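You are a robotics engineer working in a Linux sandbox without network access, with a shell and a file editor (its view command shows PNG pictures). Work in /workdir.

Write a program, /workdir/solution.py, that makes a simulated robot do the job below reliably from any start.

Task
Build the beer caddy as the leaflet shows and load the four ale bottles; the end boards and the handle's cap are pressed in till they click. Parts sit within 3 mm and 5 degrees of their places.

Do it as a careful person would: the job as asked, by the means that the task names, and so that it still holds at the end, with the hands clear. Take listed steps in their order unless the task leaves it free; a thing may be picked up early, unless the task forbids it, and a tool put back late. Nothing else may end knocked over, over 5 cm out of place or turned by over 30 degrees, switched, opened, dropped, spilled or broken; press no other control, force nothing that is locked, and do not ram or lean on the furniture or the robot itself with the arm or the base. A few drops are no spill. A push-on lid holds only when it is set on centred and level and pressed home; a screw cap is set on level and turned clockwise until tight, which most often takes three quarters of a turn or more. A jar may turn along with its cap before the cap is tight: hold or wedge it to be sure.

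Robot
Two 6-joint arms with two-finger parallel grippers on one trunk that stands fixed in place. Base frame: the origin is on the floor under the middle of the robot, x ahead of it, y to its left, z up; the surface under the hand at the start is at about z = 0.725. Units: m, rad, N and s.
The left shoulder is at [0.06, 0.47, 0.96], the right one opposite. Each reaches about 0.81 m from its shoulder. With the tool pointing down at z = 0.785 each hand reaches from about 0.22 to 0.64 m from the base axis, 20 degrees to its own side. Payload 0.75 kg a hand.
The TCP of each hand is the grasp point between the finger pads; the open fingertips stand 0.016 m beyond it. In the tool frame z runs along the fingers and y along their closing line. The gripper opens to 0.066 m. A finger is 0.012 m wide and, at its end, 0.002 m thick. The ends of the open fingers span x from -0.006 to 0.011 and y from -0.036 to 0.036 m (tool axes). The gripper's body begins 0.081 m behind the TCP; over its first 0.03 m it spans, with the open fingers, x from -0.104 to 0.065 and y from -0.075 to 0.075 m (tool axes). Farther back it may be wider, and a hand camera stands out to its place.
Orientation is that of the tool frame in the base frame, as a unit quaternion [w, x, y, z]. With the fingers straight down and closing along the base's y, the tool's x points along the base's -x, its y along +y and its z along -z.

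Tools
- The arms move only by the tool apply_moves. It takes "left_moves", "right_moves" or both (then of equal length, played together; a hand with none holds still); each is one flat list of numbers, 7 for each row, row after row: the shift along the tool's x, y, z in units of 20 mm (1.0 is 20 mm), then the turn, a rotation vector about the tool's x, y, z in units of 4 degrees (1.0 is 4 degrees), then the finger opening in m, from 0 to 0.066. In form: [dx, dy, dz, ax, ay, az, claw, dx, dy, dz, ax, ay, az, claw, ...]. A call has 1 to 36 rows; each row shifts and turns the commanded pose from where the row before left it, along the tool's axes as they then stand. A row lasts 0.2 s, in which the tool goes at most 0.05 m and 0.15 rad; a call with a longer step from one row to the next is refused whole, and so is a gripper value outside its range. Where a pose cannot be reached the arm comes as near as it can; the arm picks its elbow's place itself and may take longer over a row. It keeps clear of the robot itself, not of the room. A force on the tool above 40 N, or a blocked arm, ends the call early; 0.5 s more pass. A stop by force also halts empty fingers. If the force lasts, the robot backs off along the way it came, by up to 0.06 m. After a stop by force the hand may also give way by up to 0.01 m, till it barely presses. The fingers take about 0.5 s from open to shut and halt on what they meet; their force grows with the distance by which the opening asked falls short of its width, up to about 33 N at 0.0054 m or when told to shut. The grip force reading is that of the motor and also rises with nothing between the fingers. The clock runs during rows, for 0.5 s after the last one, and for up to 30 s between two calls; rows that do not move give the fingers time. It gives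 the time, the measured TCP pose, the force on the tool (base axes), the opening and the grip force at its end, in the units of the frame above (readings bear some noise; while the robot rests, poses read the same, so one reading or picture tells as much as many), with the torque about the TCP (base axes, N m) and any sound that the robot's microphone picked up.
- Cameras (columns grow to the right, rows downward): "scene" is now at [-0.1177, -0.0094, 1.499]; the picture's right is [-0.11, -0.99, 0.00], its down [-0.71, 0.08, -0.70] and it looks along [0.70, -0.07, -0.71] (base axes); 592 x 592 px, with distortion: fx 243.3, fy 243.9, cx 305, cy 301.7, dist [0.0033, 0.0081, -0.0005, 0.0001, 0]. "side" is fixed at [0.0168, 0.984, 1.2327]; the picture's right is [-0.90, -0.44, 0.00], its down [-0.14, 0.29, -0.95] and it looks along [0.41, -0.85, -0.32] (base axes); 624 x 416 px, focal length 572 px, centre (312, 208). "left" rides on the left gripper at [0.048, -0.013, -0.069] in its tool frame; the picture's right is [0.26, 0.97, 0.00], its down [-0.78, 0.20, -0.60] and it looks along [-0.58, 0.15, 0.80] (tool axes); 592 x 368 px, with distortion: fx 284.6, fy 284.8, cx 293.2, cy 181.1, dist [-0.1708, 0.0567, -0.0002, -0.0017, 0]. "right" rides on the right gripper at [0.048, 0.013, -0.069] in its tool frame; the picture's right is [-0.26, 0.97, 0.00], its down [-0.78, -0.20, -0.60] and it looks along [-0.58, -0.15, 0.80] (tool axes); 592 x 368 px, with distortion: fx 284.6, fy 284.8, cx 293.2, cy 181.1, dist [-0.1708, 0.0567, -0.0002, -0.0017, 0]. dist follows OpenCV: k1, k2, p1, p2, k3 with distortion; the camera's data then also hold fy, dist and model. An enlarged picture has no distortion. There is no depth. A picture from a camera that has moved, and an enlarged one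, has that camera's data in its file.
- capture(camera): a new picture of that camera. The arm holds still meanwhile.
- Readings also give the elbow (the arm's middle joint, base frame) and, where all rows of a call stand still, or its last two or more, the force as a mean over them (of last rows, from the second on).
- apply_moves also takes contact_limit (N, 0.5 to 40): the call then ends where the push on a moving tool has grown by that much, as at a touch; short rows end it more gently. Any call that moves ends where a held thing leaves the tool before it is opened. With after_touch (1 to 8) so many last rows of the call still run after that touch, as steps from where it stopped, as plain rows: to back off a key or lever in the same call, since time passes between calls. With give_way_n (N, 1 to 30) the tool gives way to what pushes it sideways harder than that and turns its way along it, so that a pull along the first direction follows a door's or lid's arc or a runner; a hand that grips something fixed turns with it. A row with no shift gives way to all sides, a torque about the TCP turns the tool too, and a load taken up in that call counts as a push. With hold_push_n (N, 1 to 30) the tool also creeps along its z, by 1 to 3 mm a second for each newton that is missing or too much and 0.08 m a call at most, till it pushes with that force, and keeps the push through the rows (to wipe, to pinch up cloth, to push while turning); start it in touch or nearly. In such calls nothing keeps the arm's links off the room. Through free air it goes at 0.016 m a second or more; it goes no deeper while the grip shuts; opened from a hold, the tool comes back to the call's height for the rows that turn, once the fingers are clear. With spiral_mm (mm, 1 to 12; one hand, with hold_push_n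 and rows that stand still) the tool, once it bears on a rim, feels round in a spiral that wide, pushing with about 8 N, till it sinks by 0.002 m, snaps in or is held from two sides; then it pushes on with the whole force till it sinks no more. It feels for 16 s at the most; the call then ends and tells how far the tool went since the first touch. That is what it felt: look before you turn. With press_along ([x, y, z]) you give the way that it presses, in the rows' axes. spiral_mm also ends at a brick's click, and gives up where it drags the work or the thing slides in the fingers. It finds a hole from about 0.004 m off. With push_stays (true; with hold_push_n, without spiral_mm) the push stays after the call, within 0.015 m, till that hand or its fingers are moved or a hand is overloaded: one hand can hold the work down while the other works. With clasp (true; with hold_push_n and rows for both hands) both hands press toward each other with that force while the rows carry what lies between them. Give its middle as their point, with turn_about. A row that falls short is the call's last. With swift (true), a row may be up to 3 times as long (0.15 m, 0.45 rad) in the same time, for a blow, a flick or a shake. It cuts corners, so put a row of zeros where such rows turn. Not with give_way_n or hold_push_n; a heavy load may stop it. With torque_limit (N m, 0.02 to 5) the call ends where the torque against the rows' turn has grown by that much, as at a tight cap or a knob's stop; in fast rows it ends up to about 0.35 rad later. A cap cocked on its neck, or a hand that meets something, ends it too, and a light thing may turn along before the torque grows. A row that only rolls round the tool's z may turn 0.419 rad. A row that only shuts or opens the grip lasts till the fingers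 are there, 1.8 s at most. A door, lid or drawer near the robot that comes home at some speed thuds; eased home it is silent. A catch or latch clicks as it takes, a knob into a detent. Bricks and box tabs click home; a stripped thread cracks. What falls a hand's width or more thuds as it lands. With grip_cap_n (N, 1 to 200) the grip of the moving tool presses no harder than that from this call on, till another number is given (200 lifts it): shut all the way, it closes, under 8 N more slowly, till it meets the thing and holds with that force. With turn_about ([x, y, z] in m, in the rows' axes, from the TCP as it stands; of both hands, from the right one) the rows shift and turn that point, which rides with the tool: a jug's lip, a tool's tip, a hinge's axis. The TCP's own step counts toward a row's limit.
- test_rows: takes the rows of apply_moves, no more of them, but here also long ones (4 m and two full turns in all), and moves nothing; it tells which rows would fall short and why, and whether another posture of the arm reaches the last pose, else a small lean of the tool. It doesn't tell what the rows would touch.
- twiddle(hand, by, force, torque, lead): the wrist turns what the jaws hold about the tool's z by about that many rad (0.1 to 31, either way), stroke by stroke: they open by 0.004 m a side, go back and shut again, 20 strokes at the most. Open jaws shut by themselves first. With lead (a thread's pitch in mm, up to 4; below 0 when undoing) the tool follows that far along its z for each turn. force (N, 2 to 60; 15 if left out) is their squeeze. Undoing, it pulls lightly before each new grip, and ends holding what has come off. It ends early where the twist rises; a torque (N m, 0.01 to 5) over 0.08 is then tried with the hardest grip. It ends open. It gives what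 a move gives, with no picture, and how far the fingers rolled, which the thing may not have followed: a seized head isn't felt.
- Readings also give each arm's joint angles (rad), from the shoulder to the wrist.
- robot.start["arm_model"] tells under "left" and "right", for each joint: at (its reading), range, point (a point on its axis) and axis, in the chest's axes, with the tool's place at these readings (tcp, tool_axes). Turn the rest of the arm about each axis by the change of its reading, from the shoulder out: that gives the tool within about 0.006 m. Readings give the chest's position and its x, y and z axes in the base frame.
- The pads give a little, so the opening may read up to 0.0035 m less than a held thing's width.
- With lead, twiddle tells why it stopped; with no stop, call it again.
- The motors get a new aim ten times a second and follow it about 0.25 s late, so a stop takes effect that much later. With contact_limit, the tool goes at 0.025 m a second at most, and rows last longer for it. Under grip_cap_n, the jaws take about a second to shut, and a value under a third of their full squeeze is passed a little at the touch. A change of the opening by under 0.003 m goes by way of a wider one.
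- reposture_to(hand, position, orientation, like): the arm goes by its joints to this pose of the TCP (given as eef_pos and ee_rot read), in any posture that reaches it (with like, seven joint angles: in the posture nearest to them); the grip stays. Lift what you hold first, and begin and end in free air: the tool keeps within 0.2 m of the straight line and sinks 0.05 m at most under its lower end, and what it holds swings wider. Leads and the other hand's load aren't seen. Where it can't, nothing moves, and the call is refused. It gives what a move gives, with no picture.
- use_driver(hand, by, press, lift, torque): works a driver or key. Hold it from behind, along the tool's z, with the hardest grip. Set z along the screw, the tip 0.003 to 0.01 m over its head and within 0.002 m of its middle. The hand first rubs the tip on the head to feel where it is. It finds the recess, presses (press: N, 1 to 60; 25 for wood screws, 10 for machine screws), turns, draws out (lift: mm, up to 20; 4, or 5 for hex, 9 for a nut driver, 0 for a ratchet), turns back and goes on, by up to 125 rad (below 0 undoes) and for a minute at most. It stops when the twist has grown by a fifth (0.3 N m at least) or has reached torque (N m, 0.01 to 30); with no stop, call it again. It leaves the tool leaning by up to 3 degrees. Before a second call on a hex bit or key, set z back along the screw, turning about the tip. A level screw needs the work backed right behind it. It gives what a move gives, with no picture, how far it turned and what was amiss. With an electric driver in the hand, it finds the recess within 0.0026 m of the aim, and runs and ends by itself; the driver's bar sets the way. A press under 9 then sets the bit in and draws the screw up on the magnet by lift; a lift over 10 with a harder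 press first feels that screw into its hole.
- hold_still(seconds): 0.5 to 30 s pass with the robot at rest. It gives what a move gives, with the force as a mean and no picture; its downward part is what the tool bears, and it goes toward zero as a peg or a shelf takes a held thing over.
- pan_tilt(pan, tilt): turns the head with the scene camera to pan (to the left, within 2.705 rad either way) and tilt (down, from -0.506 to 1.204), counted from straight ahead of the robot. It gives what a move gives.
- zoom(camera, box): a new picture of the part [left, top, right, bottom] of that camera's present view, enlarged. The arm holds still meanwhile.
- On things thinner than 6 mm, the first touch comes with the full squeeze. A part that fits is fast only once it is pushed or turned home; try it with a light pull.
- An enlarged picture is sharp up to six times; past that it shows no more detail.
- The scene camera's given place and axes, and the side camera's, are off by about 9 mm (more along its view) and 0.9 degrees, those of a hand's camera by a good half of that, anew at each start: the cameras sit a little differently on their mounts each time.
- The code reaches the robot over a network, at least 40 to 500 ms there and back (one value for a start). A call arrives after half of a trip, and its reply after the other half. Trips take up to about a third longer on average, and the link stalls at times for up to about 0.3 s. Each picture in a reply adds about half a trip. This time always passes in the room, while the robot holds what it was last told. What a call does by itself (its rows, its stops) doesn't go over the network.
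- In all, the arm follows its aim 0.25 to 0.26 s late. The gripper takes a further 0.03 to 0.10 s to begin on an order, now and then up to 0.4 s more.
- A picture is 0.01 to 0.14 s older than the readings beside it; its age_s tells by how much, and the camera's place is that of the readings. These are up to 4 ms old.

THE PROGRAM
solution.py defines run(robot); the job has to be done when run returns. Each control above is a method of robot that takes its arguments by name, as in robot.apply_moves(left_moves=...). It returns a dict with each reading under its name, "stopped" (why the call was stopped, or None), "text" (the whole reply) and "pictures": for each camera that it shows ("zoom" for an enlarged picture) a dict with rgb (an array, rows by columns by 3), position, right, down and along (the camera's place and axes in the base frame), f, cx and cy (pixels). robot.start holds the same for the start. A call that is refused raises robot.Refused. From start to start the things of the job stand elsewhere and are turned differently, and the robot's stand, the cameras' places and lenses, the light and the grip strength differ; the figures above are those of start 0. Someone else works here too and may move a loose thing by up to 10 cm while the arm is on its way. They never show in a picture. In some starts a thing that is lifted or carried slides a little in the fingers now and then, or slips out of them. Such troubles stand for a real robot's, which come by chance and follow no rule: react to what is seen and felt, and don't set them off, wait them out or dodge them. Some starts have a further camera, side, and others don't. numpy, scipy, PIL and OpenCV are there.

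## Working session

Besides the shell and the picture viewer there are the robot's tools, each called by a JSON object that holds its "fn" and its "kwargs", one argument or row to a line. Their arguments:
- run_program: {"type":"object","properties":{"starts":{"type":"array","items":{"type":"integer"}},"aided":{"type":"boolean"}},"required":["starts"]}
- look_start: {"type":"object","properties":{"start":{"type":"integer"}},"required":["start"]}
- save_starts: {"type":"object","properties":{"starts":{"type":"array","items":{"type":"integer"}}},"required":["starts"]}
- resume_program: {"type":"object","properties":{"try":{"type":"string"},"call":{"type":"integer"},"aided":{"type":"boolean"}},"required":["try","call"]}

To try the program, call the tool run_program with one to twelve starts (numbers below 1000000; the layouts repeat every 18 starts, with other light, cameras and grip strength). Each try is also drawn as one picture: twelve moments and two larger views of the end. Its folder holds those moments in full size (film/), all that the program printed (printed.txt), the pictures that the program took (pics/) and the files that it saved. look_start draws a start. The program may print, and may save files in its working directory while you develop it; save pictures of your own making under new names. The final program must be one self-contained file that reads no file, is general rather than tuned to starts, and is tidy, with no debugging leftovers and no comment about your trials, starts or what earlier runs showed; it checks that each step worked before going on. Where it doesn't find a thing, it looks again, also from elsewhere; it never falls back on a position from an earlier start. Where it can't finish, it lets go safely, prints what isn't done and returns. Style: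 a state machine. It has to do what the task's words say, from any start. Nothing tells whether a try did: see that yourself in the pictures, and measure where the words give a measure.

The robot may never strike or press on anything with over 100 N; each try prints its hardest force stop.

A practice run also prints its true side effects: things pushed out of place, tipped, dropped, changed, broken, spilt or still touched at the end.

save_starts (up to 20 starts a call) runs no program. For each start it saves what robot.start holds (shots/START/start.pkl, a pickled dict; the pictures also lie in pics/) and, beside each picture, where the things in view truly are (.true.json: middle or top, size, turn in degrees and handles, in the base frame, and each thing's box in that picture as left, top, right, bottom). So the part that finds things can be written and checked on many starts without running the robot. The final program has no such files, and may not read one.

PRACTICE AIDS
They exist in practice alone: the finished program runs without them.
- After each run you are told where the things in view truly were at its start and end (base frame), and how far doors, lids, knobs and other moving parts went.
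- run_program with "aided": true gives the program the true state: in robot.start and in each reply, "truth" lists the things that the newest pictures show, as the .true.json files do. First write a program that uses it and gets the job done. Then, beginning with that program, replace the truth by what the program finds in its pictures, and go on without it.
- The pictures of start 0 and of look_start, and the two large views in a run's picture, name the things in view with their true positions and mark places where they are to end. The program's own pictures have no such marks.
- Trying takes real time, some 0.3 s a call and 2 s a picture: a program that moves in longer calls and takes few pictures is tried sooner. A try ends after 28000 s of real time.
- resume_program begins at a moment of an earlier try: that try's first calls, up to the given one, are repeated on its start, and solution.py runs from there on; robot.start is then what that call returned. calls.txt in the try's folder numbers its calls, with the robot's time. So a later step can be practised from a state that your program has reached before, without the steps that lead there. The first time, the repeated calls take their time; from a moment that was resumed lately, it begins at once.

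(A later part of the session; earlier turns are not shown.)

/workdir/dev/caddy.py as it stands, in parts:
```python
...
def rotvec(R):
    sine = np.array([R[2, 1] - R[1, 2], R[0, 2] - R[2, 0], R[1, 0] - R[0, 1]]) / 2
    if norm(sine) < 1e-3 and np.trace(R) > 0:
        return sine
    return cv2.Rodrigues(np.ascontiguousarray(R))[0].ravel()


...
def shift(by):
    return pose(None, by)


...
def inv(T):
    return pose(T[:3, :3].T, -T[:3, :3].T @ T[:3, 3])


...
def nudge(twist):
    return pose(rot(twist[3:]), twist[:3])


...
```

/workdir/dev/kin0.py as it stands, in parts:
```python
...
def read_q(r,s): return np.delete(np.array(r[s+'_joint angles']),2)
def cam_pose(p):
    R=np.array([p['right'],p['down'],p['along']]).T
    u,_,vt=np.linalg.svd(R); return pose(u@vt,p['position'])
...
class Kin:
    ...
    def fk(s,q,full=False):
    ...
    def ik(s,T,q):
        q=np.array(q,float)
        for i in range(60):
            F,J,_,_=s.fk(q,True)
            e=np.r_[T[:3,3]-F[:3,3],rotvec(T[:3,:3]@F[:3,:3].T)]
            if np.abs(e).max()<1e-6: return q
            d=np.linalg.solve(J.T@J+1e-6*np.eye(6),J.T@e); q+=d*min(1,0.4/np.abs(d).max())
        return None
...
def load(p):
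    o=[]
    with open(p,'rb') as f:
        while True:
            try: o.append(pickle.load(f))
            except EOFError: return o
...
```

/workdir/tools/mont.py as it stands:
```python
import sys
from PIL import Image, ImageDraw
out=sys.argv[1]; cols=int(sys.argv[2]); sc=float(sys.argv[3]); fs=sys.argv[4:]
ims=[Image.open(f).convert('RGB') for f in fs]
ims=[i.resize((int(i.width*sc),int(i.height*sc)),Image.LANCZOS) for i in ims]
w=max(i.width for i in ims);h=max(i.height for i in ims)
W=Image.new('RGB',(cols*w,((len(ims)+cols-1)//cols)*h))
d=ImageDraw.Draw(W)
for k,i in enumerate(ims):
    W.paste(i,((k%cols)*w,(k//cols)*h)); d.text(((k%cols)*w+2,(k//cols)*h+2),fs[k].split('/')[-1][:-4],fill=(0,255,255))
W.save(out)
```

```bash
cd /workdir && cat dev/kin0.py dev/vis0.py; cat solution.py
```

```text
import numpy as np, pickle, cv2
from scipy.spatial.transform import Rotation as Rot
def rot(v): return cv2.Rodrigues(np.asarray(v,float))[0]
def rotvec(R): return Rot.from_matrix(R).as_rotvec()
def pose(R=None,p=(0,0,0)):
    T=np.eye(4); T[:3,3]=p
    if R is not None: T[:3,:3]=R
    return T
def inv(T): return pose(T[:3,:3].T,-T[:3,:3].T@T[:3,3])
def read_pose(r,s):
    w,x,y,z=r[s+'_ee_rot']; return pose(Rot.from_quat([x,y,z,w]).as_matrix(),r[s+'_eef_pos'])
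def read_q(r,s): return np.delete(np.array(r[s+'_joint angles']),2)
def cam_pose(p):
    R=np.array([p['right'],p['down'],p['along']]).T
    u,_,vt=np.linalg.svd(R); return pose(u@vt,p['position'])
DOWN=np.diag([-1.,1,-1])
class Kin:
    def __init__(s,start,side):
        m=start['arm_model'][side]; k=[0,1,3,4,5,6]
        C=np.array(start['chest position'])
        s.at=np.array(m['at'])[k]; s.rng=np.array(m['range'])[k]
        s.pt=np.array(m['point'])[k]+C; s.ax=np.array(m['axis'])[k]; s.ax/=np.linalg.norm(s.ax,axis=1)[:,None]
        R=np.array(m['tool_axes']).T; u,_,vt=np.linalg.svd(R)
        s.T0=pose(u@vt,np.array(m['tcp'])+C)
    def fk(s,q,full=False):
        T=np.eye(4); A=[];P=[]
        for j in range(6):
            A.append(T[:3,:3]@s.ax[j]); P.append(T[:3,:3]@s.pt[j]+T[:3,3])
            R=rot(s.ax[j]*(q[j]-s.at[j])); T=T@pose(R,s.pt[j]-R@s.pt[j])
        T=T@s.T0
        if not full: return T
        A=np.array(A);P=np.array(P)
        return T,np.vstack([np.cross(A,T[:3,3]-P).T,A.T]),A,P
    def ik(s,T,q):
        q=np.array(q,float)
        for i in range(60):
            F,J,_,_=s.fk(q,True)
            e=np.r_[T[:3,3]-F[:3,3],rotvec(T[:3,:3]@F[:3,:3].T)]
            if np.abs(e).max()<1e-6: return q
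            d=np.linalg.solve(J.T@J+1e-6*np.eye(6),J.T@e); q+=d*min(1,0.4/np.abs(d).max())
        return None
class Rec:
    def __init__(s,robot): s.r=robot; s.start=robot.start; s.Refused=robot.Refused; s.f=open('log.pkl','wb'); pickle.dump(('start',{},robot.start),s.f)
    def __getattr__(s,n):
        def f(**k):
            r=getattr(s.r,n)(**k); pickle.dump((n,k,r),s.f); s.f.flush(); return r
        return f
    def note(s,n,k): pickle.dump((n,k,None),s.f); s.f.flush()
def load(p):
    o=[]
    with open(p,'rb') as f:
        while True:
            try: o.append(pickle.load(f))
            except EOFError: return o
class Arm:
    def __init__(s,robot,side):
        s.robot=robot; s.side=side; s.cmd=read_pose(robot.start,side); s.claw=0.066; s.kin=Kin(robot.start,side); s.last=robot.start
        if side in robot.start['pictures']: s.cam=inv(s.cmd)@cam_pose(robot.start['pictures'][side])
    def rows(s,Ts,step=0.04,turn=0.13):
        out=[]; T=s.cmd
        for G in Ts:
            d=G[:3,3]-T[:3,3]; w=rotvec(T[:3,:3].T@G[:3,:3]); n=max(1,int(np.ceil(max(np.linalg.norm(d)/step,np.linalg.norm(w)/turn))))
            for i in range(n):
                out.append(np.r_[T[:3,:3].T@d/n/0.02,w/n/np.radians(4),s.claw]); T=pose(T[:3,:3]@rot(w/n),T[:3,3]+d/n)
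        return out,T
    def go(s,*Ts,step=0.04,turn=0.13,wait=0,**k):
        rows,T=s.rows(Ts,step,turn); rows+=[np.r_[np.zeros(6),s.claw]]*wait
        for i in range(0,len(rows),36):
            r=s.robot.apply_moves(**{s.side+'_moves':[float(x) for x in np.ravel(rows[i:i+36])]},**k)
            if r['stopped']: print('STOP',r['stopped'])
        s.cmd=T; s.last=r; s.robot.note('cmd',{'side':s.side,'T':T}); return r
def project(p,X):
    C=cam_pose(p); Y=(np.atleast_2d(X)-C[:3,3])@C[:3,:3]; x,y=Y[:,0]/Y[:,2],Y[:,1]/Y[:,2]
    if 'dist' in p:
        k1,k2,p1,p2,k3=p['dist']; r=x*x+y*y; g=1+r*(k1+r*(k2+r*k3))
        x,y=x*g+2*p1*x*y+p2*(r+2*x*x),y*g+p1*(r+2*y*y)+2*p2*x*y
    return np.c_[p['f']*x+p['cx'],p.get('fy',p['f'])*y+p['cy']]
def look(cam,eye,tgt,roll=0):
    z=np.array(tgt)-eye; z/=np.linalg.norm(z)
    yaw=np.arctan2(z[1],z[0])
    R0=rot([0,0,yaw])@DOWN@cam[:3,:3]
    a=np.cross(R0[:,2],z); R=rot(z*roll)@rot(a/np.linalg.norm(a)*np.arccos(R0[:,2]@z))@R0
    return pose(R,eye)@inv(cam)
import sys; sys.path.insert(0,'/workdir/dev')
from kin0 import *
from scipy.spatial import ConvexHull
cv2.setNumThreads(1)
def unit(v): v=np.asarray(v,float); return v/np.linalg.norm(v,axis=-1,keepdims=True)
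def tf(T,X): return np.asarray(X)@T[:3,:3].T+T[:3,3]
class Shape:
    def __init__(s,counts=None): s.E=[]; s.L=[]; s.H=[]; s.counts=counts; s.used=[]
    def n(s,l):
        n=max(1,int(round(l/3))) if s.counts is None else s.counts[len(s.used)]
        s.used.append(n); return n
    def line(s,a,b,n1,n2):
        a,b=np.array(a,float),np.array(b,float); n=s.n(np.linalg.norm(b-a)); t=(np.arange(n)+.5)/n
        s.E.append(np.c_[a+t[:,None]*(b-a),np.tile(np.r_[unit(b-a),n1,n2],(n,1))])
    def ring(s,c,r,u,v,top,side,a0=0,a1=2*np.pi):
        n=s.n(r*(a1-a0)); a=a0+(np.arange(n)+.5)/n*(a1-a0); d=np.outer(np.cos(a),u)+np.outer(np.sin(a),v); t=np.cross(np.cross(u,v),d)
        top=np.tile(top,(n,1)); s.E.append(np.c_[c+r*d,t,top,side*d if side else top])
    def hull(s,P):
        if s.counts is None: s.H.append(np.unique(np.round(ConvexHull(np.array(P,float)/1000).equations,6),axis=0))
    def prism(s,poly,u,v,h,o=(0,0,0),smooth=0.35):
        u,v=np.array(u,float),np.array(v,float); w=np.cross(u,v); P=np.array([o+a*u+b*v for a,b in poly]); N=np.cross(unit(np.roll(P,-1,0)-P),w)
        for i in range(len(P)):
            for g in (1,-1): s.line(P[i]+g*h*w,P[(i+1)%len(P)]+g*h*w,g*w,N[i])
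            if np.cross(N[i-1],N[i])@w>smooth: s.line(P[i]-h*w,P[i]+h*w,N[i-1],N[i])
    def slab(s,poly,u,v,h,o=(0,0,0)):
        u,v=np.array(u,float),np.array(v,float); w=np.cross(u,v); s.hull([o+a*u+b*v+g*h*w for a,b in poly for g in(1,-1)])
    def limb(s,z0,r0,z1,r1):
        n=s.n(np.hypot(z1-z0,r1-r0)); t=(np.arange(n)+.5)/n; nr,nz=unit([z1-z0,r0-r1])
        s.L.append(np.c_[z0+t*(z1-z0),r0+t*(r1-r0),np.full(n,nr),np.full(n,nz)])
    def drum(s,*zr): s.hull([(r*np.cos(a),r*np.sin(a),z) for z,r in zr for a in np.arange(12)*np.pi/6])
    def done(s):
        s.E=np.vstack(s.E) if s.E else np.zeros((0,12)); s.E[:,:3]/=1000
        s.L=np.vstack(s.L) if s.L else np.zeros((0,4)); s.L[:,:2]/=1000; return s
    def samples(s,eye):
        P,Tn=s.E[:,:3],s.E[:,3:6]; d=unit(eye-P); ok=np.maximum((d*s.E[:,6:9]).sum(1),(d*s.E[:,9:12]).sum(1))>0.02
        if len(s.L):
            z,r,nr,nz=s.L.T; rho=np.hypot(*eye[:2]); c=(nr*r-nz*(eye[2]-z))/(nr*rho+1e-12); a0=np.arctan2(eye[1],eye[0])
            for g in (1,-1):
                a=a0+g*np.arccos(np.clip(c,-1,1))
                P=np.vstack([P,np.c_[r*np.cos(a),r*np.sin(a),z]]); Tn=np.vstack([Tn,np.c_[-nz*np.cos(a),-nz*np.sin(a),nr]]); ok=np.r_[ok,np.abs(c)<.95]
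        return P,Tn,ok
X,Y,Z=np.eye(3)
def rect(a,b,c,d): return [(a,c),(b,c),(b,d),(a,d)]
D0=dict(slot_y=82,slot_w=6.3,slot_l=40.3,px=41,py=35,pr=31,pz=10,bw=95,bl=100,bh=22,
 ten=40,tenh=12,bow=95,sh=92,nin=75.4,nout=84.6,nz=72,kx=28,kz=170,tz=186,tr=22,hz=186,hr=8.6,bt=6,
 sl=100,sin=75.4,sout=88.6,snz=20,sh2=40,st=4,
 rr=8,rl=178,tipr=5,tipl=193,hdr=15,hdl=12,rx=125,ry=100,rh=8,cr=15,ch=15,capr=13,capz=206,bor=30)
def shapes(D=D0,ref=None):
    class o: pass
    o.__dict__; d=type('d',(),D); S={}
    def new(n): S[n]=Shape(ref[n].used if ref else None); return S[n]
    s=new('base'); s.prism(rect(-d.bw,d.bw,-d.bl,d.bl),X,Y,d.bh/2,(0,0,d.bh/2)); s.slab(rect(-95,95,-100,100),X,Y,11,(0,0,11))
    for g in(1,-1):
        R=[(a,g*d.slot_y+b,d.bh) for a,b in rect(-d.slot_l,d.slot_l,-d.slot_w,d.slot_w)]
        for i in range(4): s.line(R[i-1],R[i],Z,Z)
        for h in(1,-1): s.ring(np.array([h*d.px,g*d.py,d.bh]),d.pr,X,Y,Z,0)
    s=new('board'); half=[(d.ten,0),(d.ten,d.tenh),(d.bow,d.tenh),(d.bow,d.sh),(d.nout,d.sh),(d.nout,d.nz),(d.nin,d.nz),(d.nin,d.sh),(d.kx,d.kz)]+[(d.tr*np.cos(a),d.tz+d.tr*np.sin(a)) for a in np.radians(np.arange(15,90,10))]
    mir=lambda h:h+[(-a,b) for a,b in h[::-1]]
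    s.prism(mir(half),X,Z,d.bt)
    for g in(1,-1): s.ring(np.array([0,g*d.bt,d.hz]),d.hr,X,Z,g*Y,0); s.slab(rect(g*84.6,g*95,60,92),X,Z,6)
    s.slab(rect(-40,40,0,20),X,Z,6); s.slab(rect(-95,95,12,72),X,Z,6); s.slab(mir([(75.4,60),(75.4,92),(28,170)]),X,Z,6); s.slab(mir([(28,160)]+half[8:]),X,Z,6)
    s=new('slat'); s.prism(mir([(d.sin,0),(d.sin,d.snz),(d.sout,d.snz),(d.sout,0),(d.sl,0),(d.sl,d.sh2)]),Y,Z,d.st)
    for r in (rect(-100,100,20,40),rect(-75.4,75.4,0,30),rect(88.6,100,0,30),rect(-100,-88.6,0,30)): s.slab(r,Y,Z,4)
    s=new('rack'); s.prism(rect(-d.rx,d.rx,-d.ry,d.ry),X,Y,d.rh/2,(0,0,d.rh/2)); s.slab(rect(-125,125,-100,100),X,Y,4,(0,0,4))
    for x,w,h in ((-40,11,20),(5,11,20),(52,14,40),(102,14,40)): s.slab(rect(x-w,x+w,-36,36),X,Y,h/2,(0,0,h/2))
    s=new('handle'); s.limb(0,d.rr,d.rl-2,d.rr); s.limb(d.rl+1,d.tipr,d.tipl-2,d.tipr); s.limb(-d.hdl,d.hdr,0,d.hdr)
    s.ring(0*Z,d.hdr,X,Y,Z,1); s.ring(0*Z,d.rr,X,Y,0*Z,1); s.ring(d.rl*Z,d.rr-.5,X,Y,Z,1); s.ring(d.tipl*Z,d.tipr-.7,X,Y,Z,1); s.ring(-d.hdl*Z,d.hdr-.5,X,Y,0*Z,1)
    s.drum((-14,13),(-11,15),(0,15)); s.drum((-5,8),(177,8)); s.drum((170,5),(192,5))
    s=new('cap'); s.limb(0,d.cr,d.ch-1,d.cr); s.ring(0*Z,d.cr,X,Y,-Z,1); s.ring(d.ch*Z,d.cr-.3,X,Y,Z,0); s.drum((0,15),(14,15))
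    s=new('bottle'); s.limb(10,d.bor,110,d.bor); s.ring(d.capz*Z,d.capr,X,Y,Z,0); s.drum((0,30),(120,30),(155,15)); s.drum((150,15),(205,13))
    return {k:v.done() for k,v in S.items()}
def finger_hulls(w):
    s=Shape()
    for g in(1,-1): s.hull([(x,g*(w*500+y),z) for x,y,z in [(-10,-4,20),(12,-4,20),(-10,6,20),(12,6,20),(-25,-4,-75),(28,-4,-75),(-25,40,-75),(28,40,-75)]])
    return s.H
def hidden(hulls,eye,P,shrink=0.0004):
    out=np.zeros(len(P),bool); d=P-eye
    for H in hulls:
        num=-(H[:,:3]@eye+H[:,3]+shrink); den=d@H[:,:3].T; t=num/np.where(np.abs(den)<1e-12,1e-12,den)
        a=np.where(den<0,t,0).max(1); b=np.where(den>=0,t,1).min(1); out|=(a<b)&(a<1)&(b>0)
    return out
class Pic:
    def __init__(s,p):
        rgb=p['rgb']; s.f,s.cx,s.cy=p['f'],p['cx'],p['cy']; s.h,s.w=rgb.shape[:2]
        if 'dist' in p:
            K=np.array([[p['f'],0,p['cx']-.5],[0,p['fy'],p['cy']-.5],[0,0,1]]); K2=K.copy(); K2[1,1]=p['f']
            m=cv2.initUndistortRectifyMap(K,np.array(p['dist']),None,K2,(s.w,s.h),cv2.CV_32FC1); rgb=cv2.remap(rgb,*m,cv2.INTER_CUBIC)
        s.cx-=.5; s.cy-=.5
        s.rgb=rgb; s.log=np.log(cv2.GaussianBlur(rgb.astype(np.float32),(0,0),0.8)+25); s.C=cam_pose(p); s._dt=None
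    def dt(s):
        if s._dt is None:
            g=cv2.GaussianBlur(s.log,(0,0),0.7); gx=cv2.Sobel(g,cv2.CV_32F,1,0)/8; gy=cv2.Sobel(g,cv2.CV_32F,0,1)/8
            e=cv2.Canny((gx*1e4).astype(np.int16),(gy*1e4).astype(np.int16),200,400,L2gradient=True)>0
            a=0.5*np.arctan2(2*(gx*gy).sum(2),(gx*gx-gy*gy).sum(2)); s.e=e
            s._dt=np.array([cv2.distanceTransform((~(e&(np.cos(2*(a-k*np.pi/12))>np.cos(2*np.radians(17))))).astype(np.uint8),cv2.DIST_L2,3) for k in range(12)])
        return s._dt
    def proj(s,P,C=None):
        C=s.C if C is None else C; Q=(P-C[:3,3])@C[:3,:3]; return s.f*Q[:,:2]/Q[:,2:]+[s.cx,s.cy],Q
    def jac(s,Q):
        J=np.zeros((len(Q),2,3)); J[:,0,0]=J[:,1,1]=1; J[:,:,2]=-Q[:,:2]/Q[:,2:]; return (J*(s.f/Q[:,2])[:,None,None])@s.C[:3,:3].T
    def profile(s,uv,n,L):
        t=np.c_[-n[:,1],n[:,0]]; o=np.arange(-L-2,L+3)
        acc=0
        for k in(-2,-1,0,1,2):
            g=(uv[:,None]+k*t[:,None]+o[None,:,None]*n[:,None]).astype(np.float32); acc=acc+cv2.remap(s.log,g,None,cv2.INTER_LINEAR,borderMode=cv2.BORDER_REPLICATE)
        d=(acc[:,2:]-acc[:,:-2])/10; m=np.sqrt((d*d).mean(2)); a,b,c=m[:,:-2],m[:,1:-1],m[:,2:]
        pk=(b>a)&(b>=c); off=o[2:-2]+np.where(pk,0.5*(a-c)/np.minimum(a-2*b+c,-1e-9),0)
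        return off,np.where(pk,b,0)
def visible(pic,S,objs,extra=()):
    eye=pic.C[:3,3]; out=[]
    for k,(kind,T) in enumerate(objs):
        P,Tn,ok=S[kind].samples(tf(inv(T),eye)); i=np.nonzero(ok)[0]; out.append(np.c_[tf(T,P[i]),Tn[i]@T[:3,:3].T,np.full(len(i),k),i])
    A=np.vstack(out); uv,Q=pic.proj(A[:,:3]); A=A[(Q[:,2]>.02)&(uv>4).all(1)&(uv<[pic.w-5,pic.h-5]).all(1)]
    for H,T in [(S[k].H,T) for k,T in objs]+list(extra):
        I=inv(T); A=A[~hidden(H,tf(I,eye),tf(I,A[:,:3]))]
    return A
def geom(pic,A):
    uv,Q=pic.proj(A[:,:3]); J=pic.jac(Q); t=unit(np.einsum('nij,nj->ni',J,A[:,3:6])); n=np.c_[-t[:,1],t[:,0]]
    r=A[:,:3]-pic.C[:3,3]; Jc=-np.concatenate([J,np.cross(r[:,None],J)],2)
    return uv,n,Jc
def bump(T,d): return pose(rot(d[3:])@T[:3,:3],T[:3,3]+d[:3])
def search(pic,A,sig,rs,N=1500):
    A=A[rs.permutation(len(A))[:400]]; DT=pic.dt(); C0=pic.C.copy(); mu=np.zeros(6); Cv=np.diag(sig**2)
    for it in range(9):
        uv,n,J=geom(pic,A); k=np.round(np.arctan2(n[:,1],n[:,0])/(np.pi/12)).astype(int)%12
        d=rs.randn(N,6)@np.linalg.cholesky(Cv).T; sh=(d@J.reshape(-1,6).T).reshape(N,-1,2); spread=np.sqrt((sh**2).mean())
        U=np.rint(uv+sh).astype(int); D=DT[k,np.clip(U[...,1],0,pic.h-1),np.clip(U[...,0],0,pic.w-1)]
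        sc=np.clip(spread/4,1.5,8); c=np.minimum(D/sc,1).mean(1); e=d[np.argsort(c)[:15]]; b=e[0]
        Cv=.6*((e-b).T@(e-b))/len(e)+.1*Cv; pic.C=bump(pic.C,b)
    return c.min()
def match(pic,uv,n,s):
    off,m=pic.profile(uv,n,int(3*s+2)); w=np.minimum(m,.06)*(m>.008)*np.exp(-.5*(off/s)**2); j=w.argmax(1); i=np.arange(len(j))
    return off[i,j],np.where(w[i,j]>0,np.minimum(m[i,j]/.04,1),0)
def refine(pic,S,objs,extra):
    for s in(3,2,1.5,1.2,1,1):
        if s in(3,1.5): A=visible(pic,S,objs,extra(pic.C))
        uv,n,J=geom(pic,A); r,w=match(pic,uv,n,s); H=np.einsum('ni,nij->nj',n,J); d=np.zeros(6)
        for i in range(3):
            W=w/(1+((r-H@d)/(.6*s))**2)**2; d=np.linalg.solve(H.T@(H*W[:,None])+np.eye(6)*1e3,H.T@(W*r))
        pic.C=bump(pic.C,d)
    uv,n,J=geom(pic,A); r,w=match(pic,uv,n,1.5)
    return A,uv,n,r,w
def draw(pic,uv,r=None,w=None,k=2):
    im=cv2.resize(pic.rgb[...,::-1],None,fx=k,fy=k,interpolation=cv2.INTER_CUBIC)
    for i,p in enumerate(uv): cv2.circle(im,tuple(np.rint(((p+.5)*k-.5)*16).astype(int)),10,(0,255,0) if r is None or(abs(r[i])<1 and w[i]>0) else(0,0,255),-1,cv2.LINE_AA,4)
    return im
def truth_objs(things):
    o=[]; rz=lambda d:rot(Z*np.radians(d))
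    for t in things:
        c=np.array(t['centre']); y=t['yaw']; n=t['name']
        if n=='caddy base': o.append(('base',pose(rz(y+90),c-[0,0,.011])))
        if n=='parts rack': o.append(('rack',pose(rz(y+90),c-[0,0,.02])))
        if n=='caddy slat': o.append(('slat',pose(rz(y+90),c-[0,0,.02])))
        if n=='caddy end board': o.append(('board',pose(rz(y+90),c-[0,0,.104])))
        if n=='ale bottle': o.append(('bottle',pose(None,c-[0,0,.103])))
        if n=='handle end cap': o.append(('cap',pose(None,[*c[:2],.725])))
        if n=='caddy handle': o.append(('handle',pose(rz(y)@rot(X*np.pi/2),c)@pose(None,[0,0,-.0895])))
    if not any(k=='rack' for k,_ in o):
        T=min([T for k,T in o if k=='slat'],key=lambda T:T[0,3]); o.append(('rack',T@pose(None,[.04,0,-.008])))
    return o
def rectify(pic,T,o,u,v,ur,vr,k=4,gam=.7,grid=10):
    a=np.arange(ur[0]*k,ur[1]*k)/k; b=np.arange(vr[1]*k,vr[0]*k,-1)/k
    A,Bb=np.meshgrid(a,b); P=(np.array(o)+A[...,None]*np.array(u)+Bb[...,None]*np.array(v)).reshape(-1,3)/1000
    uv=pic.proj(tf(T,P))[0].reshape(*A.shape,2).astype(np.float32)
    im=cv2.remap(pic.rgb[...,::-1].copy(),uv[...,0],uv[...,1],cv2.INTER_CUBIC); im=(255*(im/255.)**gam).astype(np.uint8); ov=im.copy()
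    for x in range(-(-ur[0]//grid)*grid,ur[1],grid): c=int((x-ur[0])*k); cv2.line(ov,(c,0),(c,im.shape[0]),(255,255,0)); cv2.putText(im,str(x),(c+1,10),0,.35,(0,0,255))
    for y in range(-(-vr[0]//grid)*grid,vr[1],grid): c=int((vr[1]-y)*k); cv2.line(ov,(0,c),(im.shape[1],c),(255,255,0)); cv2.putText(im,str(y),(0,c-1),0,.35,(0,0,255))
    return cv2.addWeighted(im,.75,ov,.25,0)
import sys; sys.path.insert(0,'/workdir/dev')
from kin0 import *
def run(robot):
    robot=Rec(robot); a=Arm(robot,'left'); b=Arm(robot,'right')
    p=robot.start['pictures']['side']; P=np.array([.3,.25,1.0]); d=P+[0,0,.08]-p['position']; az=np.arctan2(d[1],d[0]); print(p['position'],az)
    az=(az+np.pi/4)%(np.pi/2)-np.pi/4
    for yaw in (az,az-np.pi/2):
        for w in (.066,.012):
            a.claw=w; a.go(pose(rot([0,0,yaw])@DOWN,P),wait=4)
            uv=project(p,P+np.array([[x,y,z] for x in(-.08,.08) for y in(-.08,.08) for z in (-.02,.23)]))
            wh=p['rgb'].shape[1::-1]; robot.zoom(camera='side',box=[int(v) for v in (*np.clip(uv.min(0),0,wh),*np.clip(uv.max(0),0,wh))])
    a.go(pose(rot([0,.3,0])@DOWN,[.4,.3,1.0]))
    for h in (a,b):
        for w in (.066,.04,.02,0):
            h.claw=w; h.go(h.cmd,wait=4); robot.zoom(camera=h.side,box=[130,60,460,265])
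    print(' '*1500)
```

```bash
cd /workdir && python3 tools/mont.py pics/m.png 2 1 start0/pics/000_scene.png start0/pics/000_side.png start0/pics/000_left.png start0/pics/000_right.png; python3 dev/lay.py; cat dev/kfit.py dev/ba2.py; python3 -c "
import pickle
s=pickle.load(open('shots/0/start.pkl','rb'))
print(s['arm_model'])
print({k:v for k,v in s.items() if k not in ('pictures','arm_model','text')})
"
```

```text
0 [0. 0.]  a(435,-204) a(455,-314) a(539,-200) a(582,-294) base(505,-47,-89) h(367,-261) rack(495,195,-89)
1 [-0.05 -0.05]  a(403,-203) a(408,-298) a(579,-229) a(531,-321) base(524,-34,-90) h(366,-29) flet(727,-15,-92) rack(473,207,-88)
2 [0. 0.]  a(475,-204) a(454,-312) a(354,-67) a(555,-315) base(514,-49,-91) h(379,-216) rack(464,200,-89)
3 [-0.05  0.05]  a(481,-239) a(428,-338) a(565,-344) a(365,-204) base(498,-35,-84) h(344,-355) flet(731,-62,-91)
4 [-0.1   0.15]  a(464,-226) a(549,-321) a(559,-213) a(353,-378) base(513,-46,-92) h(368,-201) rack(485,194,-88)
5 [-0.05  0.05]  a(363,-148) a(351,-333) a(575,-199) a(487,-252) base(526,-34,-89) h(391,-223) flet(719,-37,-90) rack(463,188,-90)
6 [-0.05  0.  ]  a(346,-5) a(363,-107) a(517,-211) a(469,-332) base(521,-29,-94) h(414,-226) rack(480,202,-90)
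7 [0. 0.]  a(391,-219) a(479,-319) a(549,-206) a(599,-333) base(513,-34,-91) h(472,-182) rack(498,198,-89)
8 [-0.05 -0.05]  a(584,-251) a(491,-317) a(385,-216) a(361,-99) base(519,-56,-91) h(495,-208) flet(725,-31,-90) rack(489,193,-93)
{'name': 'caddy base', 'centre': [0.432, 0.051, 0.736], 'size': [0.2, 0.19, 0.022], 'yaw': 0.0, 'tilt': 0, 'foot_top_z': [0.725, 0.747], 'box': [-19, -17, 178, 127]}
9 [-0.05  0.1 ]  a(444,-227) a(433,-316) a(572,-199) a(589,-315) base(482,-49,0) h(364,-274) flet(709,-30,-90) rack(487,200,-90)
10 [-0.05  0.05]  a(369,-133) a(478,-324) a(444,-217) a(544,-190) base(521,-28,-88) h(371,-294) flet(732,-21,-90) rack(475,193,-88)
11 [0.  0.1]  a(401,-196) a(565,-291) a(570,-188) a(420,-339) base(515,-35,-90) h(469,-208) rack(470,197,-87)
12 [-0.05  0.  ]  a(539,-211) a(418,-239) a(359,-114) a(632,-345) base(527,-53,-94) h(403,-327) rack(472,193,-86)
13 [ 0.   -0.05]  a(460,-223) a(438,-312) a(564,-208) a(610,-346) base(483,-39,-91) h(341,17)
14 [ 0.05 -0.05]  a(460,-196) a(395,-297) a(557,-214) a(587,-337) base(513,-37,-92) h(374,8) rack(468,192,-95)
15 [0.  0.1]  a(453,-303) a(363,-44) a(511,-206) a(602,-345) base(529,-38,-92) h(396,-133) rack(484,195,-89)
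16 [0.   0.15]  a(390,-329) a(506,-216) a(371,17) a(403,-238) base(515,-35,-90) h(363,-135) flet(728,-6,-93) rack(486,207,-92)
{'name': 'caddy base', 'centre': [0.411, -0.049, 0.736], 'size': [0.2, 0.19, 0.022], 'yaw': 85.0, 'tilt': 0, 'foot_top_z': [0.725, 0.747], 'box': [84, -20, 265, 159]}
17 [-0.1  0. ]  a(461,-212) a(399,-322) a(568,-224) a(571,-334) base(511,-49,85) h(348,-29) rack(481,190,-94)
ale bottle [ 0.571 -0.334] [0.06, 0.06, 0.206] [0.725, 0.931] 0
caddy base [ 0.511 -0.049] [0.2, 0.19, 0.022] [0.725, 0.747] 0
caddy end board [0.583 0.182] [0.012, 0.19, 0.208] [0.733, 0.941] 0
caddy handle [0.386 0.192] [0.03, 0.03, 0.207] [0.733, 0.768] 90
caddy slat [0.486 0.189] [0.2, 0.008, 0.04] [0.733, 0.773] 0
handle end cap [ 0.348 -0.029] [0.03, 0.03, 0.019] [0.725, 0.744] 0
mill drawer [ 0.428 -0.52 ] [0.07, 0.103, 0.042] [0.725, 0.767] 0
mill hopper [ 0.44  -0.425] [0.058, 0.058, 0.055] [0.725, 0.78] 0
mill spindle [ 0.565 -0.43 ] [0.024, 0.024, 0.121] [0.731, 0.852] 0
parts rack [0.481 0.19 ] [0.2, 0.25, 0.04] [0.725, 0.765] 0
spindle rest [ 0.565 -0.43 ] [0.06, 0.06, 0.016] [0.725, 0.741] 0
leaflet [ 0.728 -0.006] [0.46, 0.16, 0.209] [0.725, 0.934] 0
steel mixing bowl [ 0.8  -0.22] [0.26, 0.256, 0.125] [1.05, 1.175] 0
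butter board [0.39  0.445] [0.235, 0.058, 0.006] [0.725, 0.731] 0
whole butter stick [0.39 0.4 ] [0.12, 0.032, 0.032] [0.731, 0.763] 0
egg [0.757 0.348] [0.043, 0.043, 0.057] [1.046, 1.106] 94
microwave dish [0.49  0.445] [0.206, 0.072, 0.046] [0.725, 0.771] 0
side plate [0.765 0.35 ] [0.2, 0.197, 0.02] [1.05, 1.07] 0
burr ring [ 0.565 -0.525] [0.036, 0.036, 0.02] [0.725, 0.745] 0
salt mill base [ 0.55  -0.645] [0.116, 0.116, 0.082] [0.725, 0.807] 0
from vis0 import *
from scipy.optimize import least_squares
np.set_printoptions(suppress=True,linewidth=200)
ALL=pickle.load(open('fit2.pkl','rb'))
for st,(objs,V,start) in ALL.items():
    for side in('left','right'):
        kin=Kin(start,side); vs=[v for v in V if v['cam']==side and v['kind']=='capture' and v['q']>.6]
        zs=[V[V.index(v)+1] if False else V[[id(x) for x in V].index(id(v))+1] for v in vs]
        E=[read_pose(v['last'],side) for v in vs]; M=inv(E[0])@vs[0]['C0']
        Ms=np.array([inv(e)@v['C0'] for e,v in zip(E,vs)])
        Q=[kin.ik(e,read_q(v['last'],side)) for e,v in zip(E,vs)]
        dq=np.array(Q)-[read_q(v['last'],side) for v in vs]
        def res(x,w=True):
            o=[]
            for q,v in zip(Q,vs):
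                C=kin.fk(q+x[:6])@bump(M,x[6:12]); o.append(np.r_[(v['C']-C)[:3,3]*1e3,np.degrees(rotvec(v['C'][:3,:3]@C[:3,:3].T))])
            o=np.array(o)
            return np.r_[(o/[1,1,1,.2,.2,.2]).ravel(),x[:6]/.05,x[6:9]/.004,x[9:12]/.006] if w else o
        s=least_squares(res,np.zeros(12)); x=s.x
        print(st,side,'dq(ik-read)',np.round(dq.mean(0),4),np.round(dq.std(0),4),'M sd',np.round(Ms[:,:3,3].std(0)*1e3,2),np.round(M[:3,3]*1e3,1))
        print('   off',np.round(np.degrees(x[:6]),2),'mount',np.round(x[6:9]*1e3,1),np.round(np.degrees(x[9:]),2),'rms',np.round(res(x,False).std(0),2),'mean',np.round(res(x,False).mean(0),2))
        print('   zoom vs capture',np.round(np.median([np.abs(np.r_[(a['C']-b['C'])[:3,3]*1e3,np.degrees(rotvec(a['C'][:3,:3]@b['C'][:3,:3].T))]) for a,b in zip(vs,zs)],0),2))
        print('   cmd-read',np.round(np.abs([kin.ik(v['cmd'],q)-q for v,q in zip(vs,Q)]).mean(0),4),np.round(np.mean([kin.ik(v['cmd'],q)-q for v,q in zip(vs,Q)],0),4))
# bundle adjustment of shape dims. scenes: list of dict(objs=[(kind,T,sigma6)], views=[dict(p, C, hulls(cam frame))])
import caddy as c, numpy as np, pickle
from caddy import *
def adjust(scenes,free,D,spreads=(2,1.5,1.2,1,1),make=kit_shapes):
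    D0=dict(D); nP=len(free)
    for sc in scenes: sc['T0']=[o[1].copy() for o in sc['objs']]
    for s in spreads:
        S=make(D); dS=[make({**D,k:D[k]+1e-3}) for k in free]
        dep={k:[j for j in range(nP) if dS[j][k].edges.shape==S[k].edges.shape and np.abs(dS[j][k].edges-S[k].edges).sum()+np.abs(dS[j][k].limbs-S[k].limbs).sum()>0] for k in S}
        HP=np.eye(nP)/1.5**2; gP=np.array([D0[k]-D[k] for k in free])/1.5**2; rr=[]
        for sc in scenes:
            objs=sc['objs']; N=nP+6*len(objs); HH=np.zeros((N,N)); g=np.zeros(N)
            for v in sc['views']:
                pic=Picture(v['p']); Ts=[inv(v['C'])@o[1] for o in objs]; sh=[S[o[0]] for o in objs]
                O=Outline(pic,sh,Ts,list(v['hulls'])+[h for a,T,o in zip(sh,Ts,objs) if not o[0].startswith('fing') for h in placed(a.hulls,T)])
                r,w=pic.match(O.pixels,O.normals,s)
                from scipy.spatial import cKDTree
                pr=cKDTree(O.pixels).query_pairs(4.5,output_type='ndarray'); bad=pr[np.abs(((O.pixels[pr[:,0]]-O.pixels[pr[:,1]])*O.normals[pr[:,0]]).sum(1))>.7]; w[bad.ravel()]=0
                H=np.zeros((len(O),N)); H[:,nP:]=O.slope; Hc=-O.slope@np.vstack([adjoint(inv(T)) for T in Ts])
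                for k,(o,T) in enumerate(zip(objs,Ts)):
                    m=O.owner==k
                    if m.any():
                        for j in dep[o[0]]: H[m,j]=((dS[j][o[0]].samples(inv(T)[:3,3])[0][O.rows[m]]-O.points[m])*O.slope[m,6*k:6*k+3]).sum(1)/1e-3
                W=w*O.length/(1+(r/(.6*s))**2)**2/.5**2; rr.append(np.median(np.abs(r[w>.5])))
                Ci=np.linalg.inv(Hc.T@(Hc*W[:,None])+np.eye(6)*v.get('stiff',1e4)); B=Hc.T@(H*W[:,None]); gc=Hc.T@(W*r); v['cov']=Ci; v['B']=B; v['gc']=gc
                HH+=H.T@(H*W[:,None])-B.T@Ci@B; g+=H.T@(W*r)-B.T@Ci@gc
            for k,o in enumerate(objs):
                E=inv(o[1])@sc['T0'][k]; sl=slice(nP+6*k,nP+6*k+6); HH[sl,sl]+=np.diag(1/o[2]**2); g[sl]+=np.r_[E[:3,3],rotvec(E[:3,:3])]/o[2]**2
            Oi=np.linalg.inv(HH[nP:,nP:]); B=HH[nP:,:nP]; HP+=HH[:nP,:nP]-B.T@Oi@B; gP+=g[:nP]-B.T@Oi@g[nP:]; sc['back']=(Oi,B,g[nP:])
        d=np.linalg.solve(HP,gP)
        for j,k in enumerate(free): D[k]+=d[j]
        for sc in scenes:
            Oi,B,go=sc['back']; do=Oi@(go-B@d)
            sc['objs']=[(o[0],o[1]@nudge(do[6*k:6*k+6]),o[2]) for k,o in enumerate(sc['objs'])]
            for v in sc['views']: v['C']=v['C']@nudge(v['cov']@(v['gc']-v['B']@np.r_[d,do]))
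        print('median px',np.nanmedian(rr),flush=True)
    print({k:round(float(D[k]),2) for k in free}); return D
if __name__=='__main__':
    from kin0 import read_pose
    ALL=pickle.load(open('fit2.pkl','rb')); scenes=[]; F=finger_shape(.066)
    for st,(objs,V,start) in ALL.items():
        sg=lambda k:np.array([.0004,.0004,.00001,.0001,.0001,.006] if k=='base' else [.002,.002,.002,.01,.01,.01] if k=='handle' else [.001,.001,.001,.003,.003,.006] if k in('board','slat') else [.001,.001,.00002,.0003,.0003,.01])
        views=[dict(v,hulls=[h-[0,0,0,.006] for h in placed(F.hulls,inv(v['C0'])@read_pose(v['last'],v['cam']))] if v['cam'] in('left','right') else [],C=shift([0,0,.0008])@v['C']) for v in V if v['kind']=='zoom' and v['q']>.5]
        scenes.append(dict(objs=[(k,T,sg(k)) for k,T in objs],views=views,start=start,st=st))
    adjust(scenes,[k for k in DIM if k[0]!='f' and k not in('hz','sh2')],dict(DIM),(3,2,2,1.5,1.2,1,1))
    for sc in scenes:
        R=[T for k,T,_ in sc['objs'] if k=='rack'][0]; print([(k,np.round((inv(R)@T)[:3,3]*1e3,1).tolist()) for k,T,_ in sc['objs'] if k in('slat','board','handle')])
    pickle.dump(scenes,open('fit3.pkl','wb'))
{'left': {'at': [0.91839, 0.35675, 0.0, 1.14825, 0.00052, 1.65981, 0.91351], 'range': [[-3.05433, 3.05433], [-1.81514, 1.22173], [0.0, 0.0], [0.03491, 3.10669], [-3.05433, 3.05433], [-1.8326, 2.19911], [-3.05433, 3.05433]], 'point': [[0.06, 0.47, -0.048], [0.06, 0.47, 0.0], [0.06, 0.47, 0.0], [0.1575, 0.3424, 0.2603], [0.2786, 0.1838, 0.2735], [0.3392, 0.1045, 0.28], [0.3377, 0.1064, 0.1753]], 'axis': [[0.0, 0.0, -1.0], [0.7946, 0.6071, 0.0], [0.0, 0.0, 0.0], [0.7946, 0.6071, 0.0], [-0.6058, 0.7929, -0.0658], [0.7947, 0.6071, -0.0005], [0.0145, -0.0181, 0.9997]], 'slides': [False, False, False, False, False, False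, False], 'tcp': [0.3364, 0.1081, 0.0803], 'tool_axes': [[-0.9999, 0.0041, 0.0138], [0.0043, 0.9998, 0.018], [-0.0137, 0.0181, -0.9997]]}, 'right': {'at': [0.49375, 0.13596, 0.0, 1.58999, -0.00122, 1.43745, 0.48939], 'range': [[-3.05433, 3.05433], [-1.81514, 1.22173], [0.0, 0.0], [0.03491, 3.10669], [-3.05433, 3.05433], [-1.8326, 2.19911], [-3.05433, 3.05433]], 'point': [[0.06, -0.47, -0.048], [0.06, -0.47, 0.0], [0.06, -0.47, 0.0], [0.1478, -0.4228, 0.2892], [0.3218, -0.3291, 0.2582], [0.4088, -0.2823, 0.2428], [0.4068, -0.2835, 0.138]], 'axis': [[0.0, 0.0, 1.0], [-0.4739, 0.8806, 0.0], [0.0, 0.0, 0.0], [-0.4739, 0.8806, 0.0], [0.87, 0.4682, -0.1546], [-0.4741, 0.8805, -0.0012], [-0.0187, -0.0114, -0.9998]], 'slides': [False, False, False, False, False, False, False], 'tcp': [0.4051, -0.2846, 0.0431], 'tool_axes': [[-0.9998, -0.0036, 0.018], [-0.0038, 0.9999, -0.0113], [-0.0179, -0.0114, -0.9998]]}}
{'stopped': None, 'time_s': 0.0, 'left_eef_pos': [0.3363, 0.108, 1.0404], 'left_ee_rot': [-0.007, 0.002, 1.0, 0.009], 'left_ft_force': [0.1, 0.3, -0.6], 'left_wrist_torque': [0.04, -0.01, -0.03], 'left_gripper_width': 0.0661, 'left_grasp_force': 0.2, 'left_joint angles': [0.918, 0.356, 0.0, 1.148, 0.0, 1.66, 0.913], 'left_elbow': [0.1571, 0.3421, 1.2201], 'right_eef_pos': [0.4051, -0.2846, 1.0032], 'right_ee_rot': [-0.009, -0.002, 1.0, -0.005], 'right_ft_force': [-0.8, -0.6, 0.4], 'right_wrist_torque': [0.01, -0.04, 0.01], 'right_gripper_width': 0.0661, 'right_grasp_force': 0.1, 'right_joint angles': [0.494, 0.136, 0.0, 1.59, -0.002, 1.438, 0.489], 'right_elbow': [0.1481, -0.4231, 1.2489], 'chest position': [-0.0, -0.0001, 0.9598], 'chest axes': [[1.0, 0.0, 0.0], [0.0, 1.0, 0.0], [0.0, 0.0, 1.0]], 'head pan, tilt': [-0.105, 0.796]}
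```

View /workdir/pics/m.png

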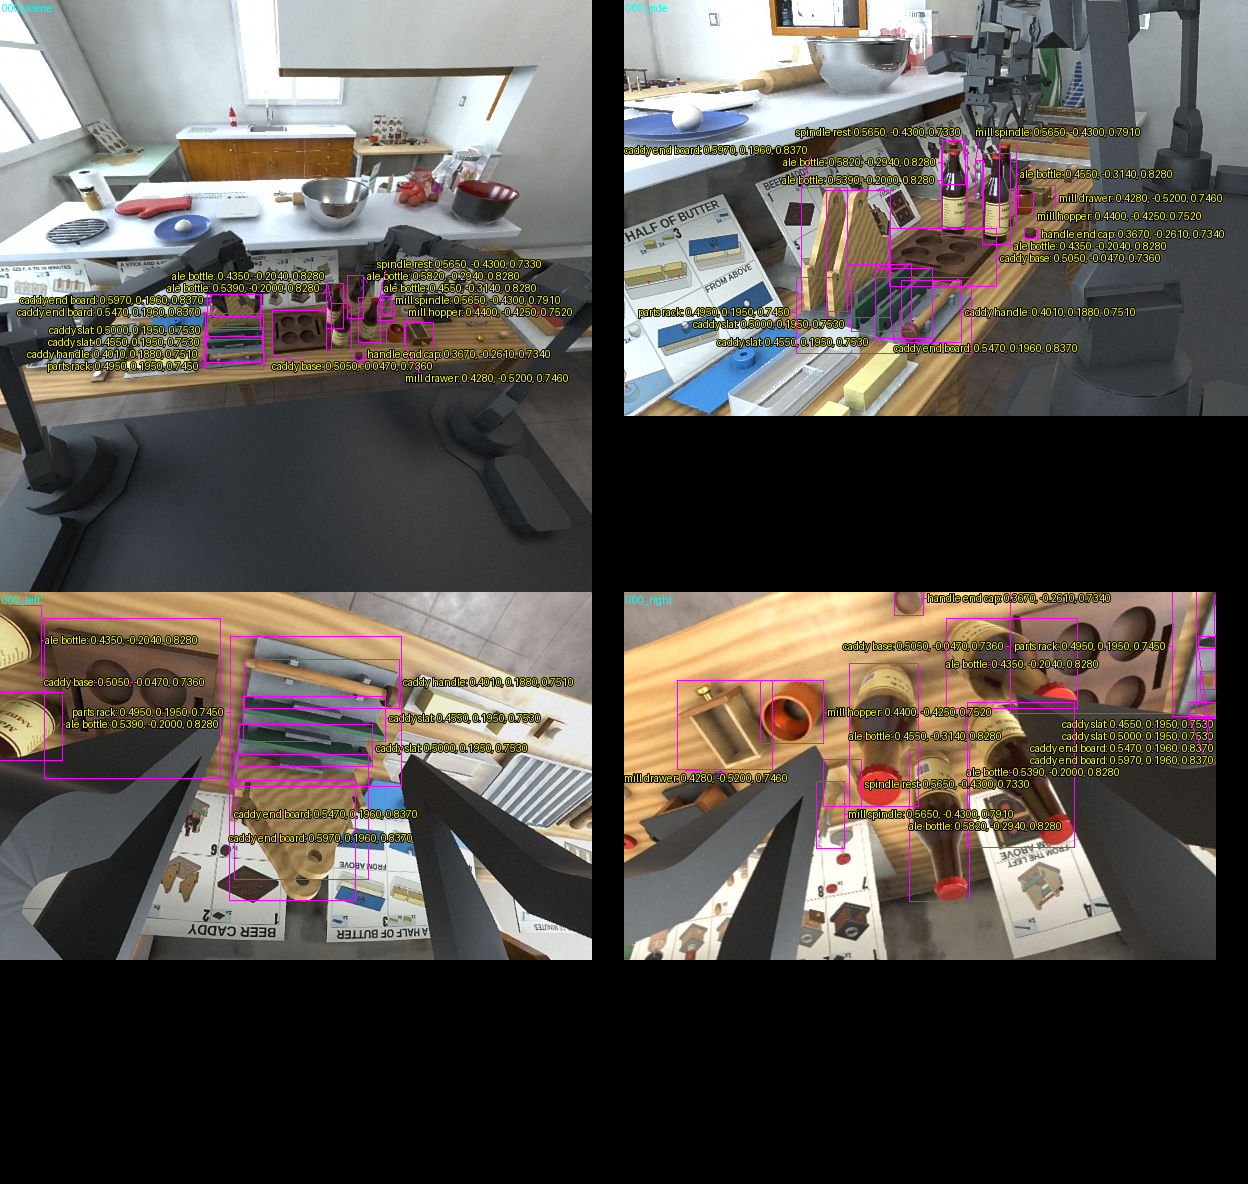

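```bash
cd /workdir/dev && cat > kfit2.py <<'EOF'
from kin0 import Kin,read_pose,read_q,cam_pose
from caddy import *
import pickle
from scipy.optimize import least_squares
np.set_printoptions(suppress=True,linewidth=200)
S=pickle.load(open('fit3.pkl','rb'))
def grav(kin,q):
    T,J,A,P=kin.fk(q,True)
    ms=[(0.8,(P[1]+P[2])/2,2),(0.3,P[2]*.65+P[4]*.35,3),(0.4,P[2]*.17+P[4]*.83,4),(0.75,P[4]*.55+T[:3,3]*.45,6)]
    tau=np.zeros(6)
    for m,c,n in ms: tau[:n]+=(np.cross(A[:n],c-P[:n])@[0,0,-9.81*m])
    return tau
out=[]
for sc in S:
    start=sc['start']
    for side in('left','right'):
        kin=Kin(start,side); vs=[v for v in sc['views'] if v['cam']==side]
        M=inv(kin.T0)@cam_pose(start['pictures'][side])
        Q=[kin.ik(v['C0']@inv(M),read_q(v['last'],side)) for v in vs]; G=[grav(kin,q) for q in Q]
        out.append((sc['st'],side,kin,M,Q,G,[v['C'] for v in vs],[v['cov'] for v in vs]))
pickle.dump(out,open('kdata.pkl','wb'))
for st,side,kin,M,Q,G,C,cov in out:
    W=[np.linalg.inv(np.linalg.cholesky(c*4+np.diag([.0003]*3+[.001]*3)**2)) for c in cov]
    print(st,side,len(Q),'vis sd',np.round(np.median([np.sqrt(np.diag(c)) for c in cov],0)*1e3,2))
    for name in('plain','sag','sag+gain','sag+base','sag+sign','all'):
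        def res(x,w=True):
            o=[]
            for q,g,c,Wi in zip(Q,G,C,W):
                d=x[:6].copy()
                if name!='plain': d+=x[12:18]*g
                if name in('sag+gain','all'): d+=x[18:24]*(q-np.mean(Q,0))
                if name in('sag+sign','all'): d+=x[30:36]*np.tanh(g/.05)
                B=shift(kin.pt[1])@nudge(x[24:30])@shift(-kin.pt[1]) if name in('sag+base','all') else np.eye(4)
                E=inv(B@kin.fk(q+d)@M@nudge(x[6:12]))@c; e=np.r_[E[:3,3],rotvec(E[:3,:3])]
                o.append(Wi@e if w else e*1e3)
            o=np.array(o)
            return np.r_[o.ravel(),x[:6]/.05,x[6:9]/.004,x[9:12]/.006,x[12:18]/.03,x[18:24]/.02,x[24:30]/.005,x[30:]/.01] if w else o
        s=least_squares(res,np.zeros(36),loss='soft_l1'); x=s.x
        print('  %-9s'%name,round(s.cost),'rms',np.round(res(x,False).std(0),2),'off',np.round(x[:6]*1e3),'sag',np.round(x[12:18]*1e3,1),np.round(x[18:][np.abs(x[18:])>1e-7]*1e3,1))
EOF
OMP_NUM_THREADS=1 python3 kfit2.py
```

```text
Traceback (most recent call last):
  File "/workdir/dev/kfit2.py", line 18, in <module>
    M=inv(kin.T0)@cam_pose(start['pictures'][side])
                           ~~~~~^^^^^^^^^^^^
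KeyError: 'pictures'
```

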